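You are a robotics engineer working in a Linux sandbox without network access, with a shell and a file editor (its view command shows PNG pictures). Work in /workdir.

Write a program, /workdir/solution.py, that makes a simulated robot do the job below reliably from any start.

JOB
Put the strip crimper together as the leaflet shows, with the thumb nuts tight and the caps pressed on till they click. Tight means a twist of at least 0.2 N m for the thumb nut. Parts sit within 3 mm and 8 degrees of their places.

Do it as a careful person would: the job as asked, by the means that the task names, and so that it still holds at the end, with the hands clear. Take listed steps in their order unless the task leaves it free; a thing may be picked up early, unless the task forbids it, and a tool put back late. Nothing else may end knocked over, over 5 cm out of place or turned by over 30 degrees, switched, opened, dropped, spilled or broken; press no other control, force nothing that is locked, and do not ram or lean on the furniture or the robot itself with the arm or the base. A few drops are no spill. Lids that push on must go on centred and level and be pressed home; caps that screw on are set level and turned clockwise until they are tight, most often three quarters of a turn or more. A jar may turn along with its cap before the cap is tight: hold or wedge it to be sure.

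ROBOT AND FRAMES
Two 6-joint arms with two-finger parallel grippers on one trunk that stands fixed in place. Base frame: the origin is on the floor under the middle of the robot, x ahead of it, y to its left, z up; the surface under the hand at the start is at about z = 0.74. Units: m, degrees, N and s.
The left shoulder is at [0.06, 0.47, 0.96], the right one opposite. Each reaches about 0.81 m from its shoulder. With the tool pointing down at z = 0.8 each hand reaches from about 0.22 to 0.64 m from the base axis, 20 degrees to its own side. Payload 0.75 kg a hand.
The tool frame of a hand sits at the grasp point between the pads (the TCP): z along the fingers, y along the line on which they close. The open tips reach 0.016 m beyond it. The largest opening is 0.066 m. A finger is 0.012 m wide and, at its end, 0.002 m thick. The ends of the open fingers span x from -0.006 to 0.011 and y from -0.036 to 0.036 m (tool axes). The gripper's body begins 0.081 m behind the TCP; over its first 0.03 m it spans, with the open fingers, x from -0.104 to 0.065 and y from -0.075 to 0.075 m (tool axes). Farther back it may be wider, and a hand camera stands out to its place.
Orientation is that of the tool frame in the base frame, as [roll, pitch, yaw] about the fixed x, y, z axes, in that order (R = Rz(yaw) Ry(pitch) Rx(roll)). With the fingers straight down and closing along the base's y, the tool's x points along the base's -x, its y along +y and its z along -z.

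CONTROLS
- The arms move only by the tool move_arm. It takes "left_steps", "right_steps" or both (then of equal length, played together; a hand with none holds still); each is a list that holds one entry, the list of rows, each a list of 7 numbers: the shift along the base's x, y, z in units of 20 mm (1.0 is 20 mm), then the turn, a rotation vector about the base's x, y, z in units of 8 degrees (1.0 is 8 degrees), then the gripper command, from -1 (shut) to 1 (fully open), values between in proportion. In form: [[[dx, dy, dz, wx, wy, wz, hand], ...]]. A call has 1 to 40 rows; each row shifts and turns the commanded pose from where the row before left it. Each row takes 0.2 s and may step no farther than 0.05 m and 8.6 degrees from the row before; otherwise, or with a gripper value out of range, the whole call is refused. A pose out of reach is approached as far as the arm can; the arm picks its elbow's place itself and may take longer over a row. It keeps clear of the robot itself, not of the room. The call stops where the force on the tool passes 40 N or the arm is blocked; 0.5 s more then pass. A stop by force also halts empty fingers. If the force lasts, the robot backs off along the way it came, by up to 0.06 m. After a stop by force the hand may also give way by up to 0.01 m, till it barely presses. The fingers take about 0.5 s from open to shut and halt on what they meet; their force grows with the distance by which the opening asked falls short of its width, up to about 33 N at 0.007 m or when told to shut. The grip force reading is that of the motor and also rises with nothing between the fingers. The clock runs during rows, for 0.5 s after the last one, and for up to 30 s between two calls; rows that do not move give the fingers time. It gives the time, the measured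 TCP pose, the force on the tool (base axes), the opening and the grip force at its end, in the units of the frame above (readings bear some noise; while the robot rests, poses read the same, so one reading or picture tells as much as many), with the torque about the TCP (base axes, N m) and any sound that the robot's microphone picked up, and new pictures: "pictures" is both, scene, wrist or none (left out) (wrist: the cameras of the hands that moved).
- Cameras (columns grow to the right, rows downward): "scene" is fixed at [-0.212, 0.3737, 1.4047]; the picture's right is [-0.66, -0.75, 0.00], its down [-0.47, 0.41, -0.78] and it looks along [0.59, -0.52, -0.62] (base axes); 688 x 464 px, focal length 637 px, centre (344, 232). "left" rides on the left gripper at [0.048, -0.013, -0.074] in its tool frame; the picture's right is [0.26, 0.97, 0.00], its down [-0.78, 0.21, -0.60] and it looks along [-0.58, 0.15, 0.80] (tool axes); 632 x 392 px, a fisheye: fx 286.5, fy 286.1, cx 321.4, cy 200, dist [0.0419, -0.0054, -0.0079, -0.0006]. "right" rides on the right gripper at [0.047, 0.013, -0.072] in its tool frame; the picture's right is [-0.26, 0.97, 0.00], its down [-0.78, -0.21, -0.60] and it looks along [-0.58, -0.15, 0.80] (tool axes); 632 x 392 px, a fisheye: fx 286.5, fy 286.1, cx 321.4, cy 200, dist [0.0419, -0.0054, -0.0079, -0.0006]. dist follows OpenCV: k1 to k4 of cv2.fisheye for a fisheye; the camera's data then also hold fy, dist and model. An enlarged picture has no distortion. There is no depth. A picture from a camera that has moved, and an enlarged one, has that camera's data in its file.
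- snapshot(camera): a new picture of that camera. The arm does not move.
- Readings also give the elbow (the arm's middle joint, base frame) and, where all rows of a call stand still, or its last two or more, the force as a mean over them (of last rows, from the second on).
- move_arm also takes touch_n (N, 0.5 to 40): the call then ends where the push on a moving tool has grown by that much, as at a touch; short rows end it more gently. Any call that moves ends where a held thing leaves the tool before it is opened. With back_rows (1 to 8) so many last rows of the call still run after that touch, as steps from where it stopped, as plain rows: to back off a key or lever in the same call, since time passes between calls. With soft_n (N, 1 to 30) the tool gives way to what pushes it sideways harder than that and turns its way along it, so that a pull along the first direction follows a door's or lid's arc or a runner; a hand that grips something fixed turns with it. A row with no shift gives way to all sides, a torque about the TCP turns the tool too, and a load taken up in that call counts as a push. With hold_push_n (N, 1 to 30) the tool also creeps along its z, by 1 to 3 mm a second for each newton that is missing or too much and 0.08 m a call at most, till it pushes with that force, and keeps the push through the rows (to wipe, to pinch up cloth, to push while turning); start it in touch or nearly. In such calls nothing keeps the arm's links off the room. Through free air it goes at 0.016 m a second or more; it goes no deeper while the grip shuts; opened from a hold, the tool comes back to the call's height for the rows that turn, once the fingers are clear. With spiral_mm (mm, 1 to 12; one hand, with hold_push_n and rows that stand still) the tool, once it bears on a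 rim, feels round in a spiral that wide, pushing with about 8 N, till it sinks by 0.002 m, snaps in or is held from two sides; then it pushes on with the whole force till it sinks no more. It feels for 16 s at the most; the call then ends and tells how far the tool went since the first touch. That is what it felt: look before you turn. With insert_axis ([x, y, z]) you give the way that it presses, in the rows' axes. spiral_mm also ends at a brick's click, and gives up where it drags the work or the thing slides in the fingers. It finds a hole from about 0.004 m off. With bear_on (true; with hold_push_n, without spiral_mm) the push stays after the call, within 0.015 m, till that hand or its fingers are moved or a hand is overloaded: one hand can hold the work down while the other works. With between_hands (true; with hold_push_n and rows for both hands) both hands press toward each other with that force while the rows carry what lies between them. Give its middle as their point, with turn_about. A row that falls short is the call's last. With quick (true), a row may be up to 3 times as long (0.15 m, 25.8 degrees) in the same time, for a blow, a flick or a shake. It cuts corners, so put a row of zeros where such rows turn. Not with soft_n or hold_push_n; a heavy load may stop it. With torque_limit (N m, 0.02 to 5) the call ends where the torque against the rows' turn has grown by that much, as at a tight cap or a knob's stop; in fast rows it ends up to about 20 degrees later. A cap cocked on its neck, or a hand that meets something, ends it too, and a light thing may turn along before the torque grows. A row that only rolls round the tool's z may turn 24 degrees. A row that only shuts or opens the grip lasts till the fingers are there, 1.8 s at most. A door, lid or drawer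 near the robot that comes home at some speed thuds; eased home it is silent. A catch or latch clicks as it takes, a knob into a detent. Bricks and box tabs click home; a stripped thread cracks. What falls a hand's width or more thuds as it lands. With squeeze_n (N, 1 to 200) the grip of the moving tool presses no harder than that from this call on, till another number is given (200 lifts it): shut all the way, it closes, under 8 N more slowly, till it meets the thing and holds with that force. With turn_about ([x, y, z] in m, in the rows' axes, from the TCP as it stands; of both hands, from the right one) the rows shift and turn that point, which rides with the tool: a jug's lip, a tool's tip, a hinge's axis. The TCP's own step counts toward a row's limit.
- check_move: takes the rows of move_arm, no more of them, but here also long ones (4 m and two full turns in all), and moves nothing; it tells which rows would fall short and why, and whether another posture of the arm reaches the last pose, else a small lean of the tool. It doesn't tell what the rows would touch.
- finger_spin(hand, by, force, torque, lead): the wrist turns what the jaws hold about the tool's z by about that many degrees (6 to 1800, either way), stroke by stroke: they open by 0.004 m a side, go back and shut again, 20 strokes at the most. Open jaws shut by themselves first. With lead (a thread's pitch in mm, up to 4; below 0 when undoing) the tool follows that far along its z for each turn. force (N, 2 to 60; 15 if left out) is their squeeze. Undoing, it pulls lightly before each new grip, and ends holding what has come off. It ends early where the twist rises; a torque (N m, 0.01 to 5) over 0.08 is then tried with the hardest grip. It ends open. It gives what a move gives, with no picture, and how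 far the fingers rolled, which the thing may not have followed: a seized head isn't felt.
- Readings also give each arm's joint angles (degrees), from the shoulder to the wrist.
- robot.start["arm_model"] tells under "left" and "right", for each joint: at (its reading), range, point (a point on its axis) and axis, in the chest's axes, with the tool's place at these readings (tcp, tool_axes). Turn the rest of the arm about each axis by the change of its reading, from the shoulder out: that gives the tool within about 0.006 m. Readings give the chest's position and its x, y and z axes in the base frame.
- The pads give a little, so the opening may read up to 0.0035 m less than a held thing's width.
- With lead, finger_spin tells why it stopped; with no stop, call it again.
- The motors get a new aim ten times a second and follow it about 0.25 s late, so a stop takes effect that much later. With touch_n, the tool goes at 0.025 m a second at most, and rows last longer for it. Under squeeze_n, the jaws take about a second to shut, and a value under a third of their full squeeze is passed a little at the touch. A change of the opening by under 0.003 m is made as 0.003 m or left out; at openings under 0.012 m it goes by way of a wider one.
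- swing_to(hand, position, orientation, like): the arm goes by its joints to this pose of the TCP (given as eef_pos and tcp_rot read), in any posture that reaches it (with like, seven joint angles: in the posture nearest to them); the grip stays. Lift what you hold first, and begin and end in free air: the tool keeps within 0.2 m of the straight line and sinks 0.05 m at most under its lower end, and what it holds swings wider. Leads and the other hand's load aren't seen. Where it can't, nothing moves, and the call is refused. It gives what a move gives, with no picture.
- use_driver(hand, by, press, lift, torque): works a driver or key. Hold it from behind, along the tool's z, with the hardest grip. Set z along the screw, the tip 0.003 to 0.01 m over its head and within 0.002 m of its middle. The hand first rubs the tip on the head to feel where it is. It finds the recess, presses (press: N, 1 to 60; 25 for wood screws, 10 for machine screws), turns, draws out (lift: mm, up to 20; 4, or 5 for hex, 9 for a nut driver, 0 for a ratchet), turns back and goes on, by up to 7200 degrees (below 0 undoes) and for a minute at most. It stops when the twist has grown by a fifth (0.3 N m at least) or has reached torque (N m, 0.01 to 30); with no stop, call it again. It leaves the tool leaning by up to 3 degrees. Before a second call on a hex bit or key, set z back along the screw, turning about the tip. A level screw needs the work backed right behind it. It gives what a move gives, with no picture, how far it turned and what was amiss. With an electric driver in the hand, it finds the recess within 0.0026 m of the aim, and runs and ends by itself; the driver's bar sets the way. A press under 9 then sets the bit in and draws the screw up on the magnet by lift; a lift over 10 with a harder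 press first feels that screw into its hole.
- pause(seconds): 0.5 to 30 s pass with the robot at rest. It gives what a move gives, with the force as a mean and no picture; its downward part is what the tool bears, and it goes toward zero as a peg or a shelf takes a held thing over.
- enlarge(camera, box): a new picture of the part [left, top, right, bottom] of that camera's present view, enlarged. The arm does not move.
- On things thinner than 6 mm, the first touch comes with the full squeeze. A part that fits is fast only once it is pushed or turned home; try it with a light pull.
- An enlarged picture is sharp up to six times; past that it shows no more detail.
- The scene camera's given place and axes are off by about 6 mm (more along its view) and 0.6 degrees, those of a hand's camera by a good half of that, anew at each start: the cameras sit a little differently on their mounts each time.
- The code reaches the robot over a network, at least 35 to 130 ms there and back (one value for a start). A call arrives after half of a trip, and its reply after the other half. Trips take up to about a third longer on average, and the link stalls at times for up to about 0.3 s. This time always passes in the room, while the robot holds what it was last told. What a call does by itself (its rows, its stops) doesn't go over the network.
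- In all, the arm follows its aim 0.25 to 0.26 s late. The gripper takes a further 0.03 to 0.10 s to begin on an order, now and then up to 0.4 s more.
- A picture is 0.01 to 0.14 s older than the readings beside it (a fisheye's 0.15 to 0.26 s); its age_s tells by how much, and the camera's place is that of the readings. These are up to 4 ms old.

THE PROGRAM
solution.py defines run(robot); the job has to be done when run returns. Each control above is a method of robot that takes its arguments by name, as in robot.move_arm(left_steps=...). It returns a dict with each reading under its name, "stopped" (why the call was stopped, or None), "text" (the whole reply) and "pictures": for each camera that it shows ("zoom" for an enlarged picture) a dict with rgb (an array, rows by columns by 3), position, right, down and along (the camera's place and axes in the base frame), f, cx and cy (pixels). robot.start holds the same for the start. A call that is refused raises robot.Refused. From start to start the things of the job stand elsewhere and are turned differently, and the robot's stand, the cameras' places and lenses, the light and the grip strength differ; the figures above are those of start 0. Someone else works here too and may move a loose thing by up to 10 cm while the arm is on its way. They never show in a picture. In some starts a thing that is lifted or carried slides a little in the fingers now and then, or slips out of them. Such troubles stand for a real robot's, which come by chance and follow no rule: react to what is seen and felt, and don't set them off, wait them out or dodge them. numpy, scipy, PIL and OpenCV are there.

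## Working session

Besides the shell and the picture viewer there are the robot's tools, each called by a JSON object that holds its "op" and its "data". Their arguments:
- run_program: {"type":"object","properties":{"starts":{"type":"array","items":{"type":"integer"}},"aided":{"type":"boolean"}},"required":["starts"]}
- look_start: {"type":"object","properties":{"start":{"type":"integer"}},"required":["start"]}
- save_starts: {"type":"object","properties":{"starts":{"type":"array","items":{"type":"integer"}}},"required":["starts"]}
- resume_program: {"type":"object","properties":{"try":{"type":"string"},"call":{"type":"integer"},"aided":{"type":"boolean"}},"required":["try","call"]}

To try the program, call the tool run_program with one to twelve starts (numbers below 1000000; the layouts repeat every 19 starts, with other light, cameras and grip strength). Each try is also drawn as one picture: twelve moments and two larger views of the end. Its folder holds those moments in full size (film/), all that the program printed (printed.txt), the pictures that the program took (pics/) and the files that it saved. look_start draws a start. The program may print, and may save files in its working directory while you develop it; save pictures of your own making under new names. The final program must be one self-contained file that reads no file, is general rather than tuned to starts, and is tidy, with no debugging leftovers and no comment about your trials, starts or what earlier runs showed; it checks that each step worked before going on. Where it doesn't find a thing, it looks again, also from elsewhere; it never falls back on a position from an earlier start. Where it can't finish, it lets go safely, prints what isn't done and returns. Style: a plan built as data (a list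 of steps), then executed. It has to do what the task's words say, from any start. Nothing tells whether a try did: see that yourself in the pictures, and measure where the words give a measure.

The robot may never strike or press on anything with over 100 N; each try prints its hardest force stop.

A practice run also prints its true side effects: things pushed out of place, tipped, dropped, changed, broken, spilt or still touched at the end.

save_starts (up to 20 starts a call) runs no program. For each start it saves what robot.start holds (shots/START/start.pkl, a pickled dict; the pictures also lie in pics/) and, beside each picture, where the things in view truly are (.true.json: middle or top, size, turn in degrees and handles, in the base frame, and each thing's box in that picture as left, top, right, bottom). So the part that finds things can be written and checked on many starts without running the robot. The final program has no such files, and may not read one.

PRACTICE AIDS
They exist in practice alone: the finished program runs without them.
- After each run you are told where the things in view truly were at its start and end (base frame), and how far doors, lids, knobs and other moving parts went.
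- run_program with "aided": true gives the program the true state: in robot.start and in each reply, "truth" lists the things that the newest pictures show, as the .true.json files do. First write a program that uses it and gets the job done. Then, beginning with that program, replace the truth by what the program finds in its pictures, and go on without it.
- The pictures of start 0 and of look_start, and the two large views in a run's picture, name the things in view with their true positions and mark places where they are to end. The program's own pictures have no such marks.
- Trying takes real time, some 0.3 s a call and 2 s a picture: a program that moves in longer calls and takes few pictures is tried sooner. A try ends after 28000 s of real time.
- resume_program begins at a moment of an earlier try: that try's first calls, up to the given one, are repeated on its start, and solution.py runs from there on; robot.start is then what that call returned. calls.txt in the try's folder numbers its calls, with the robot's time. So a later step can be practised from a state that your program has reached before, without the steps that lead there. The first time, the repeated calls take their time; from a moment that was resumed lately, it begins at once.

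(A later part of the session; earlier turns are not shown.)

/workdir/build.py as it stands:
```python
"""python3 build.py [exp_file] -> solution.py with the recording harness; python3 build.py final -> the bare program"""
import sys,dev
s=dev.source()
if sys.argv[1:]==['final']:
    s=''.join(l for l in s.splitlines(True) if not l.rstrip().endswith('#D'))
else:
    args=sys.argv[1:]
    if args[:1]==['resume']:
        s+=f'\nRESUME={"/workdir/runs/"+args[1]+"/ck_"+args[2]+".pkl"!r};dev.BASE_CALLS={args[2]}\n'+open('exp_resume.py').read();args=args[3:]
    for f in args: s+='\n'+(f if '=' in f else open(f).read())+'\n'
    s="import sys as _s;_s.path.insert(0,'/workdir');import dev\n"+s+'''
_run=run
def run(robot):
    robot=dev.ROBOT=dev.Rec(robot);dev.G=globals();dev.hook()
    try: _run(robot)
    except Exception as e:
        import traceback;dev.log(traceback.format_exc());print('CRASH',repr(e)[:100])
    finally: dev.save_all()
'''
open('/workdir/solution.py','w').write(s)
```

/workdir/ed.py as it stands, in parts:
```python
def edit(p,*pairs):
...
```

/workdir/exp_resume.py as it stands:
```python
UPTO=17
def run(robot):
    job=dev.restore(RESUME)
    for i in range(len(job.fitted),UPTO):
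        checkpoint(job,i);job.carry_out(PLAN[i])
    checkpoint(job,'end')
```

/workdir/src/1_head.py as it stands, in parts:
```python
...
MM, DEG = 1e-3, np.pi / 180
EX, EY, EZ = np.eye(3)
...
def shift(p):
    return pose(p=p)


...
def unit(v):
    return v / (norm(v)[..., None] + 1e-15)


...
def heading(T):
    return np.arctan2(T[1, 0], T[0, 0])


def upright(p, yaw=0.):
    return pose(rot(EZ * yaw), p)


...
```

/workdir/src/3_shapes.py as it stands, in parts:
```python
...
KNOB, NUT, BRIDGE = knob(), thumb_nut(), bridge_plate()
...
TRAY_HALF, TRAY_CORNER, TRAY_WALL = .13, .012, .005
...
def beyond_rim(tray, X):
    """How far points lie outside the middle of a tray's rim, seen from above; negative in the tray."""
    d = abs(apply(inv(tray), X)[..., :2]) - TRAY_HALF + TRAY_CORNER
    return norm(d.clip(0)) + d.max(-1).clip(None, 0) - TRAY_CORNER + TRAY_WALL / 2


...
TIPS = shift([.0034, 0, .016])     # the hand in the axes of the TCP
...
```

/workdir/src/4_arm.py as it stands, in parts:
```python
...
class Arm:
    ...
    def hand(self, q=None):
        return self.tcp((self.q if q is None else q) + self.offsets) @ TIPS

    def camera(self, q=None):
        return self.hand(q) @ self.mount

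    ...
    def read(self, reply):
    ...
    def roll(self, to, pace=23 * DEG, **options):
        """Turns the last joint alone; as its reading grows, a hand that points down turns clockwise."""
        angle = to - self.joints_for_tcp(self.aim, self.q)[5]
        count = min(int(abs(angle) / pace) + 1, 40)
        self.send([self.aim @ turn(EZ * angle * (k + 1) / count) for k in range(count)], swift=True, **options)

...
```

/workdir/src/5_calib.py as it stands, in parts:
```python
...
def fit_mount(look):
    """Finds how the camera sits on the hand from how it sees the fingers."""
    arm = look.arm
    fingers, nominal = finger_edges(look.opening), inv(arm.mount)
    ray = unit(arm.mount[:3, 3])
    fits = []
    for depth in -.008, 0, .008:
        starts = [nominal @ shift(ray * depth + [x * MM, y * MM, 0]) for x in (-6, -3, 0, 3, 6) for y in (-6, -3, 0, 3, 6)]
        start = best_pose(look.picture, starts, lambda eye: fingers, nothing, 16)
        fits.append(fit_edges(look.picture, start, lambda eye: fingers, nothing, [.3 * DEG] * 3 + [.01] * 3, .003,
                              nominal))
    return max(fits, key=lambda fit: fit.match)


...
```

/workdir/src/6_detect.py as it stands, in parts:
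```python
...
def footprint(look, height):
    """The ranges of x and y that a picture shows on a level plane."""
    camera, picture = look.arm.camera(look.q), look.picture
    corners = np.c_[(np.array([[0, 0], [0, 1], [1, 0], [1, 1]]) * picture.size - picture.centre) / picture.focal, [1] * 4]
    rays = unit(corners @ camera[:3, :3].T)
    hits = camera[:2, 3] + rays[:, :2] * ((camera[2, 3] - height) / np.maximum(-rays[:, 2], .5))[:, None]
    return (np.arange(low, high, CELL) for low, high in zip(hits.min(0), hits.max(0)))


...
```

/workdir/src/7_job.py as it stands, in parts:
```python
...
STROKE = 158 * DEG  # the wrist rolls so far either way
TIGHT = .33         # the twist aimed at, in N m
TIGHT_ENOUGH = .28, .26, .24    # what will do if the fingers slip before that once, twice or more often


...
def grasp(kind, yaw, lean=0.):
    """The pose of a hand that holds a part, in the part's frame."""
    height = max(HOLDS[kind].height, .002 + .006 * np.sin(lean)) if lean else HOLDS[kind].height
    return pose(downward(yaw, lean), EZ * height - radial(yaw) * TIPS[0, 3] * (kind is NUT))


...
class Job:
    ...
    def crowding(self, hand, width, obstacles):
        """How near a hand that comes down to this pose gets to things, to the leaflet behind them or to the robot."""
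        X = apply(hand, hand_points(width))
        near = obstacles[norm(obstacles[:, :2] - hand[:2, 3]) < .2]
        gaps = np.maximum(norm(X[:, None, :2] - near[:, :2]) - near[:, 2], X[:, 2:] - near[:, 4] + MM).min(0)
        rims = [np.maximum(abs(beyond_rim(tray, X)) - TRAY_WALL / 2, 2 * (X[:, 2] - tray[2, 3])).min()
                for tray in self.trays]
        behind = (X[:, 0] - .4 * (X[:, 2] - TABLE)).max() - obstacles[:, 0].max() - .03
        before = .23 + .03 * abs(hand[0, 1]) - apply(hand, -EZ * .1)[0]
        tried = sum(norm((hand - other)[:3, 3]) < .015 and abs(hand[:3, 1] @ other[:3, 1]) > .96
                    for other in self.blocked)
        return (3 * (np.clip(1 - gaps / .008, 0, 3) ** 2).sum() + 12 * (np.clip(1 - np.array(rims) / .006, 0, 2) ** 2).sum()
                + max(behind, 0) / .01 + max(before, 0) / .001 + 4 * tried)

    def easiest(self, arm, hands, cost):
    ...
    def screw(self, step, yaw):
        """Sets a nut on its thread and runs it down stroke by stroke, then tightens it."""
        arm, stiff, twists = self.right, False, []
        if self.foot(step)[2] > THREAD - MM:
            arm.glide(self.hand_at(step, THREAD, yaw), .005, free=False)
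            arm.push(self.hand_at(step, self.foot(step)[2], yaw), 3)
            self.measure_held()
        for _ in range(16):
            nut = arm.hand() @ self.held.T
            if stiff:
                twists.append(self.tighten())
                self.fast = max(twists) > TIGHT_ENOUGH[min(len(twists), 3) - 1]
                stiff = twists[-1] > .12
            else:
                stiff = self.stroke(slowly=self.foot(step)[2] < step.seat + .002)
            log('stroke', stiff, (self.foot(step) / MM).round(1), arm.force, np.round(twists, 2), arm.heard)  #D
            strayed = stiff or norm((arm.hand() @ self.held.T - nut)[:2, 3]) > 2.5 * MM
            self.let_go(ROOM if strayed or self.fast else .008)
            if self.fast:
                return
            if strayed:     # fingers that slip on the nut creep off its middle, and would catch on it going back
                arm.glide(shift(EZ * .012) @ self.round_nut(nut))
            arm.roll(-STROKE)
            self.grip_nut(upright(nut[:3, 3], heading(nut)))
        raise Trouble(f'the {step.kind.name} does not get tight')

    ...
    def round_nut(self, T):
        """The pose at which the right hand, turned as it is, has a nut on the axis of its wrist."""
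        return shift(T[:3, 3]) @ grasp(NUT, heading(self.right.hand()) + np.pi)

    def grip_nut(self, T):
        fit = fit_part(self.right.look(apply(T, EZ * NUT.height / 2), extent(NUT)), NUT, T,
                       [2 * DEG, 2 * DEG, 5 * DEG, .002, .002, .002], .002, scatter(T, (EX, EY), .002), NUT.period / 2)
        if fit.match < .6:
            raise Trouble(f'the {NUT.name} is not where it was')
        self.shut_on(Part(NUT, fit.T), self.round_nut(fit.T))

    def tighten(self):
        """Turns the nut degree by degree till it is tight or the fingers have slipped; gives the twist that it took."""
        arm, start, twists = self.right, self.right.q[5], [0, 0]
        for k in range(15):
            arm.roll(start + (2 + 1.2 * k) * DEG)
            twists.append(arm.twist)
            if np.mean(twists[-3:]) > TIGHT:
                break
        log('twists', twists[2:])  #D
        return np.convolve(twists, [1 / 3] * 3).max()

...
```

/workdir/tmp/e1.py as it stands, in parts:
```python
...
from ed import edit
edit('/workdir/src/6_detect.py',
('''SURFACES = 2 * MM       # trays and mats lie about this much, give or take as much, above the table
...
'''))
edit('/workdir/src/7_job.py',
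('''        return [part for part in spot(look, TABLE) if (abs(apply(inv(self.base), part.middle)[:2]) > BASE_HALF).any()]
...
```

```bash
cd /workdir; grep -E "CONFIG|   tw |   lag|TROUBLE|Trace" runs/027_start233/log.txt | cut -d' ' -f2- | cut -c1-190
```

```text
1192s     tw  start q5 0.9 nut -0.0 tw -0.01 lag 0.1 m 1 op 0.0245
1193s     tw  back q5 -0.3 nut -0.3 tw -0.1 lag -1.3 m 1 op 0.0245
1194s     tw  back q5 -2.7 nut -0.4 tw -0.13 lag -1.4 m 1 op 0.0245
1195s     tw  back q5 -4.9 nut -0.6 tw -0.28 lag -1.76 m 1 op 0.0245
1196s     tw  back q5 -6.9 nut -0.9 tw -0.34 lag -2.28 m 1 op 0.0245
1197s     tw  back q5 -9.6 nut -1.5 tw -0.36 lag -2.05 m 1 op 0.0247
1198s     tw  back q5 -12.1 nut -2.6 tw -0.35 lag -2.05 m 1 op 0.0247
1199s     tw  back q5 -14.1 nut -4.5 tw -0.37 lag -2.58 m 1 op 0.0247
1200s     tw  back q5 -17.2 nut -7.6 tw -0.26 lag -1.89 m 1 op 0.0247
1201s     tw  back q5 -20.1 nut -10.6 tw -0.25 lag -1.49 m 1 op 0.0247
1202s     tw  back q5 -23.2 nut -13.7 tw -0.14 lag -0.89 m 1 op 0.0247
1203s     tw  back q5 -25.6 nut -15.9 tw -0.17 lag -1.07 m 1 op 0.0247
1204s     tw  back q5 -28.5 nut -18.9 tw -0.14 lag -0.64 m 1 op 0.0247
1204s     tw  back q5 -30.9 nut -21.3 tw -0.13 lag -0.7 m 1 op 0.0247
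1205s     tw  back q5 -33.6 nut -23.9 tw -0.15 lag -0.56 m 1 op 0.0247
1206s     tw  back q5 -36.0 nut -26.5 tw -0.13 lag -0.63 m 1 op 0.0247
1207s     tw  back q5 -38.9 nut -29.4 tw -0.12 lag -0.28 m 1 op 0.0247
1208s     tw  back q5 -41.5 nut -32.0 tw -0.12 lag -0.12 m 1 op 0.0247
1209s     tw  back q5 -44.1 nut -34.6 tw -0.13 lag -0.06 m 1 op 0.0247
1210s     tw  back q5 -46.5 nut -37.1 tw -0.08 lag -0.1 m 1 op 0.0247
1211s     tw  back q5 -48.8 nut -39.5 tw -0.13 lag -0.33 m 1 op 0.0247
1212s     tw  back q5 -51.5 nut -42.2 tw -0.09 lag -0.16 m 1 op 0.0247
1213s     tw  back q5 -54.2 nut -44.8 tw -0.09 lag 0.02 m 1 op 0.0247
1214s     tw  fwd q5 -52.8 nut -43.5 tw 0.07 lag 1.14 m 1 op 0.0247
1215s     tw  fwd q5 -49.8 nut -40.6 tw 0.07 lag 0.66 m 1 op 0.0247
1216s     tw  fwd q5 -47.3 nut -38.2 tw 0.03 lag 0.69 m 1 op 0.0247
1217s     tw  fwd q5 -45.1 nut -36.1 tw 0.03 lag 0.91 m 1 op 0.0247
1218s     tw  fwd q5 -42.3 nut -33.3 tw 0.03 lag 0.67 m 1 op 0.0247
1219s     tw  fwd q5 -40.3 nut -31.3 tw 0.1 lag 1.2 m 1 op 0.0247
1220s     tw  fwd q5 -37.9 nut -29.1 tw 0.12 lag 1.24 m 1 op 0.0247
1220s     tw  fwd q5 -35.4 nut -26.5 tw 0.11 lag 1.21 m 1 op 0.0247
1221s     tw  fwd q5 -33.0 nut -24.3 tw 0.1 lag 1.37 m 1 op 0.0247
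1222s     tw  fwd q5 -30.5 nut -22.1 tw 0.09 lag 1.32 m 1 op 0.0247
1223s     tw  fwd q5 -28.2 nut -20.3 tw 0.15 lag 1.56 m 1 op 0.0247
1224s     tw  fwd q5 -25.5 nut -18.3 tw 0.17 lag 1.33 m 1 op 0.0245
1225s     tw  fwd q5 -23.5 nut -17.0 tw 0.18 lag 1.84 m 1 op 0.0245
1226s     tw  fwd q5 -20.9 nut -15.6 tw 0.13 lag 1.72 m 1 op 0.0245
1227s     tw  fwd q5 -18.4 nut -13.8 tw 0.21 lag 1.8 m 1 op 0.0245
1228s     tw  fwd q5 -16.3 nut -12.6 tw 0.2 lag 2.13 m 1 op 0.0245
1229s     tw  fwd q5 -13.7 nut -11.0 tw 0.23 lag 2.02 m 1 op 0.0245
1230s     tw  fwd q5 -11.4 nut -10.1 tw 0.24 lag 2.23 m 1 op 0.0245
1231s     tw  fwd q5 -9.0 nut -8.1 tw 0.24 lag 2.36 m 1 op 0.0245
1232s     tw  fwd q5 -6.0 nut -7.2 tw 0.25 lag 1.82 m 1 op 0.0245
1233s     tw  fwd q5 -3.3 nut -6.8 tw 0.18 lag 1.65 m 1 op 0.0245
1234s     tw  fwd q5 -0.6 nut -6.7 tw 0.19 lag 1.46 m 1 op 0.0247
1234s     tw  fwd q5 2.5 nut -6.4 tw 0.15 lag 0.84 m 1 op 0.0247
1235s     tw  fwd q5 4.9 nut -6.3 tw 0.17 lag 0.97 m 1 op 0.0245
1236s     tw  fwd q5 7.3 nut -6.3 tw 0.16 lag 1.07 m 1 op 0.0245
1237s     tw  fwd q5 9.3 nut -6.0 tw 0.23 lag 1.61 m 1 op 0.0245
1238s     tw  fwd q5 11.3 nut -5.6 tw 0.29 lag 2.08 m 1 op 0.0245
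1239s     tw  fwd q5 13.5 nut -4.3 tw 0.35 lag 2.31 m 1 op 0.0247
1240s     tw  fwd q5 15.8 nut -3.4 tw 0.35 lag 2.59 m 1 op 0.0247
1241s     tw  fwd q5 18.0 nut -2.3 tw 0.44 lag 2.89 m 1 op 0.0247
1242s     tw  fwd q5 20.9 nut -1.5 tw 0.38 lag 2.46 m 1 op 0.0245
1243s     tw  fwd q5 23.8 nut -1.0 tw 0.34 lag 2.1 m 1 op 0.0247
1244s     tw  fwd q5 26.6 nut -0.8 tw 0.25 lag 1.76 m 1 op 0.0247
1245s     tw  fwd q5 29.9 nut 0.3 tw 0.22 lag 0.99 m 1 op 0.0245
```

```bash
cd /workdir
cat > tmp/e2.py <<'E'
import sys;sys.path.insert(0,'/workdir')
from ed import edit
edit('/workdir/src/7_job.py',
('''TIGHT = .33         # the twist aimed at, in N m
TIGHT_ENOUGH = .28, .26, .24    # what will do if the fingers slip before that once, twice or more often
''','''# The reading of the twist, in N m, that shows a nut to be tight at the first try, at the second and so on.  It has to
# lie above 0.2 by the wrist's friction and by its noise, which counts for less the more often it is read.
TIGHT = .33, .31, .29, .27, .25, .23
'''),
('''        for _ in range(16):
            nut = arm.hand() @ self.held.T''','''        for _ in range(20):
            nut = arm.hand() @ self.held.T'''),
('''max(twists) > TIGHT_ENOUGH[min(len(twists), 3) - 1]''','''max(twists) > min(TIGHT[:len(twists)])'''),
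('''            self.grip_nut(upright(nut[:3, 3], heading(nut)))
''','''            self.grip_nut(upright(nut[:3, 3], heading(nut)), firmly=stiff)
'''),
('''        return shift(T[:3, 3]) @ grasp(NUT, heading(self.right.hand()) + np.pi)

    def grip_nut(self, T):
''','''        return shift(T[:3, 3] + EZ * .004) @ grasp(NUT, heading(self.right.hand()) + np.pi)

    def grip_nut(self, T, firmly):
        """Takes a nut on its stud anew; nearer to the middle of the fingertips than the wrist's axis it slips less."""
'''),
('''self.round_nut(fit.T))''','''self.round_nut(fit.T) @ shift(-EX * TIPS[0, 3] / 2 * firmly))'''),
('''        for k in range(15):
            arm.roll(start + (2 + 1.2 * k) * DEG)
            twists.append(arm.twist)
            if np.mean(twists[-3:]) > TIGHT:
''','''        for angle in np.arange(2, 28, 1.4) * DEG:
            arm.roll(start + angle)
            twists.append(arm.twist)
            if np.mean(twists[-3:]) > max(TIGHT):
'''),
('''        return (3 * (np.clip(1 - gaps / .008, 0, 3) ** 2).sum() + 12 * (np.clip(1 - np.array(rims) / .006, 0, 2) ** 2).sum()
                + max(behind, 0) / .01 + max(before, 0) / .001 + 4 * tried)
''','''        return (3 * np.sum(np.clip(1 - gaps / .008, 0, 3) ** 2) + 12 * np.sum(np.clip(1 - rims / .006, 0, 2) ** 2)
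                + max(behind, 0) / .01 + max(before, 0) / .001 + 4 * tried)
'''),
('''        rims = [np.maximum(abs(beyond_rim(tray, X)) - TRAY_WALL / 2, 2 * (X[:, 2] - tray[2, 3])).min()
                for tray in self.trays]
''','''        rims = np.array([np.maximum(abs(beyond_rim(tray, X)) - TRAY_WALL / 2, 2 * (X[:, 2] - tray[2, 3])).min()
                         for tray in self.trays])
'''))
edit('/workdir/src/5_calib.py',
('''        starts = [nominal @ shift(ray * depth + [x * MM, y * MM, 0]) for x in (-6, -3, 0, 3, 6) for y in (-6, -3, 0, 3, 6)]
''','''        starts = [nominal @ shift(ray * depth + [x * MM, y * MM, 0]) for x, y in product(range(-6, 7, 3), repeat=2)]
'''))
edit('/workdir/src/6_detect.py',
('''    corners = np.c_[(np.array([[0, 0], [0, 1], [1, 0], [1, 1]]) * picture.size - picture.centre) / picture.focal, [1] * 4]
    rays = unit(corners @ camera[:3, :3].T)
''','''    corners = (np.array([[0, 0], [0, 1], [1, 0], [1, 1]]) * picture.size - picture.centre) / picture.focal
    rays = unit(np.c_[corners, np.ones(4)] @ camera[:3, :3].T)
'''))
E
python3 tmp/e2.py && python3 lint.py x; cat lint.py; cat tmp/chk12.py
```

```text
unused __post_init__
unused checkpoint
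"""undefined names and long lines"""
import dev,builtins,symtable,sys
s=dev.source();G={};exec(s,G)
def walk(t):
    for y in t.get_symbols():
        if y.is_global() and y.is_referenced() and y.get_name() not in G and not hasattr(builtins,y.get_name()): print('undefined',y.get_name(),'in',t.get_name())
    for c in t.get_children(): walk(c)
walk(symtable.symtable(s,'s','exec'))
import re
for n in set(re.findall(r'(?:self|arm|job)\.(\w+)\(',s)):
    if f'def {n}(' not in s: print('no method',n)
if sys.argv[1:]:
    for l in s.splitlines():
        if len(l)>120 and not l.endswith('#D'): print('long',l)
    clean='\n'.join(l for l in s.splitlines() if not l.endswith('#D'))
    for n in set(re.findall(r'def (\w+)',s))|{k for k in G if k[0]!='_'}:
        if len(re.findall(r'\b'+n+r'\b',clean))<2: print('unused',n)
import sys;sys.path.insert(0,'/workdir')
import dev,numpy as np,time
dev.ECHO=0
for n,run in enumerate(dev.RUNS):
    R,job,end,fits=dev.first_job(run);G=dev.G;DEG=G['DEG'];globals().update({k:G[k] for k in 'inv upright HOLDS CLEAR REACH Part Trouble'.split()})
    for a in job.arms: a.limits[0,4]=8*DEG
    looks=dev.survey_looks(R,job,end)[:12]
    job.trays=G['find_trays'](looks,G['TABLE']);job.blocked=[];job.missed={};out=[]
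    for step in G['PLAN']:
        part=job.choose(step.kind)
        if part is None: out.append('!!no '+step.kind.name);continue
        arm=job.busy=job.arm_for(part)
        try:
            if not(arm is job.right and arm.reach(part.middle)<REACH):
                pt=job.free_spot(part);lean=G['lean_for'](max(arm.reach(part.middle),arm.reach(pt)))
                hand=job.choose_grasp(part,lean);c0=job.crowding(hand,HOLDS[part.kind].width,job.obstacles(but=part));job.loose.remove(part)
                held=inv(hand)@part.T;ob=job.obstacles()
                h2=job.easiest(arm,[upright(pt,y)@inv(held) for y in np.arange(0,360,10)*DEG],lambda h:job.crowding(h,HOLDS[part.kind].width,ob))
                if h2 is None: out.append('!!no set down '+part.kind.name)
                else:
                    qs=[arm.solve(h) for h in(hand,arm.over(hand,CLEAR),h2,arm.over(h2,CLEAR))];c=job.crowding(h2,HOLDS[part.kind].width,ob)
                    if any(q is None for q in qs): out.append('!!over '+part.kind.name)
                    elif c>1 or c0>2 or max(abs(q[3]) for q in qs)>25*DEG: out.append(f'{part.kind.name[:7]} {arm.side[0]} lean{lean/DEG:.0f} c{c0:.1f},{c:.1f} q3 {[round(q[3]/DEG) for q in qs]} q4 {[round(q[4]/DEG) for q in qs]}')
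            else:
                hand=job.choose_grasp(part);c0=job.crowding(hand,HOLDS[part.kind].width,job.obstacles(but=part));job.loose.remove(part)
                if c0>2: out.append(f'{part.kind.name[:7]} c{c0:.1f}')
        except Trouble as e: out.append('!!'+str(e))
        job.fitted.append(Part(step.kind,upright([step.post.x,step.post.y,step.seat])))
    print(n,'; '.join(out))
```

```bash
cd /workdir && timeout 560 python3 tmp/chk12.py 2>&1 | cut -c1-260; python3 build.py
```

```text
0 thumb n r lean34 c2.8,0.0 q3 [-26, -19, 55, 44] q4 [34, 45, 37, 46]; !!no thumb nut
1 thumb n l lean5 c7.1,0.0 q3 [-3, -2, 4, 3] q4 [62, 76, 62, 76]
2 steel b l lean34 c0.0,0.0 q3 [15, 11, 40, 26] q4 [30, 42, 25, 35]
3 steel b r lean33 c0.0,0.0 q3 [1, -1, 39, 30] q4 [29, 41, 41, 51]; thumb n l lean12 c5.8,0.0 q3 [7, 6, 4, 3] q4 [59, 72, 44, 58]
4 bridge  c4.7; knob c5.9
5 thumb n l lean5 c6.7,0.0 q3 [7, 6, 6, 5] q4 [62, 76, 61, 75]
6 thumb n l lean23 c12.2,0.0 q3 [-17, -15, 21, 12] q4 [47, 60, 22, 38]; red cap c3.2
7 bridge  c4.6
8 thumb n r lean30 c2.8,0.0 q3 [-25, -20, 42, 28] q4 [42, 53, 22, 35]
9 thumb n l lean39 c4.5,0.0 q3 [-36, -26, 59, 38] q4 [28, 39, 22, 30]
10 steel b r lean28 c0.0,0.0 q3 [2, 1, -49, -32] q4 [34, 46, 26, 38]; green c r lean8 c10.8,0.0 q3 [-7, -6, 3, 3] q4 [65, 79, 51, 66]
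11 thumb n l lean16 c3.9,0.0 q3 [-16, -14, 5, 3] q4 [54, 67, 43, 57]
12 steel b r lean29 c0.0,0.0 q3 [9, 7, -33, -21] q4 [31, 43, 21, 33]
13 thumb n l lean24 c5.1,0.0 q3 [-15, -12, 22, 17] q4 [45, 58, 27, 41]
14 thumb n l lean29 c7.3,0.0 q3 [-25, -21, 20, 12] q4 [36, 48, 21, 35]
15 steel b r lean31 c0.0,0.0 q3 [8, 6, 39, 35] q4 [32, 44, 58, 68]; thumb n l lean33 c3.2,0.0 q3 [-29, -23, 25, 17] q4 [37, 48, 20, 33]
16 thumb n r lean30 c0.0,0.0 q3 [-4, -2, 34, 20] q4 [32, 45, 20, 34]; red cap c2.9
17 steel b r lean32 c0.0,0.0 q3 [3, 1, 43, 26] q4 [27, 39, 21, 32]; thumb n l lean22 c4.2,0.0 q3 [-17, -14, 9, 7] q4 [48, 60, 35, 48]
18 steel b r lean27 c0.0,0.0 q3 [9, 7, 29, 19] q4 [34, 46, 24, 36]
```

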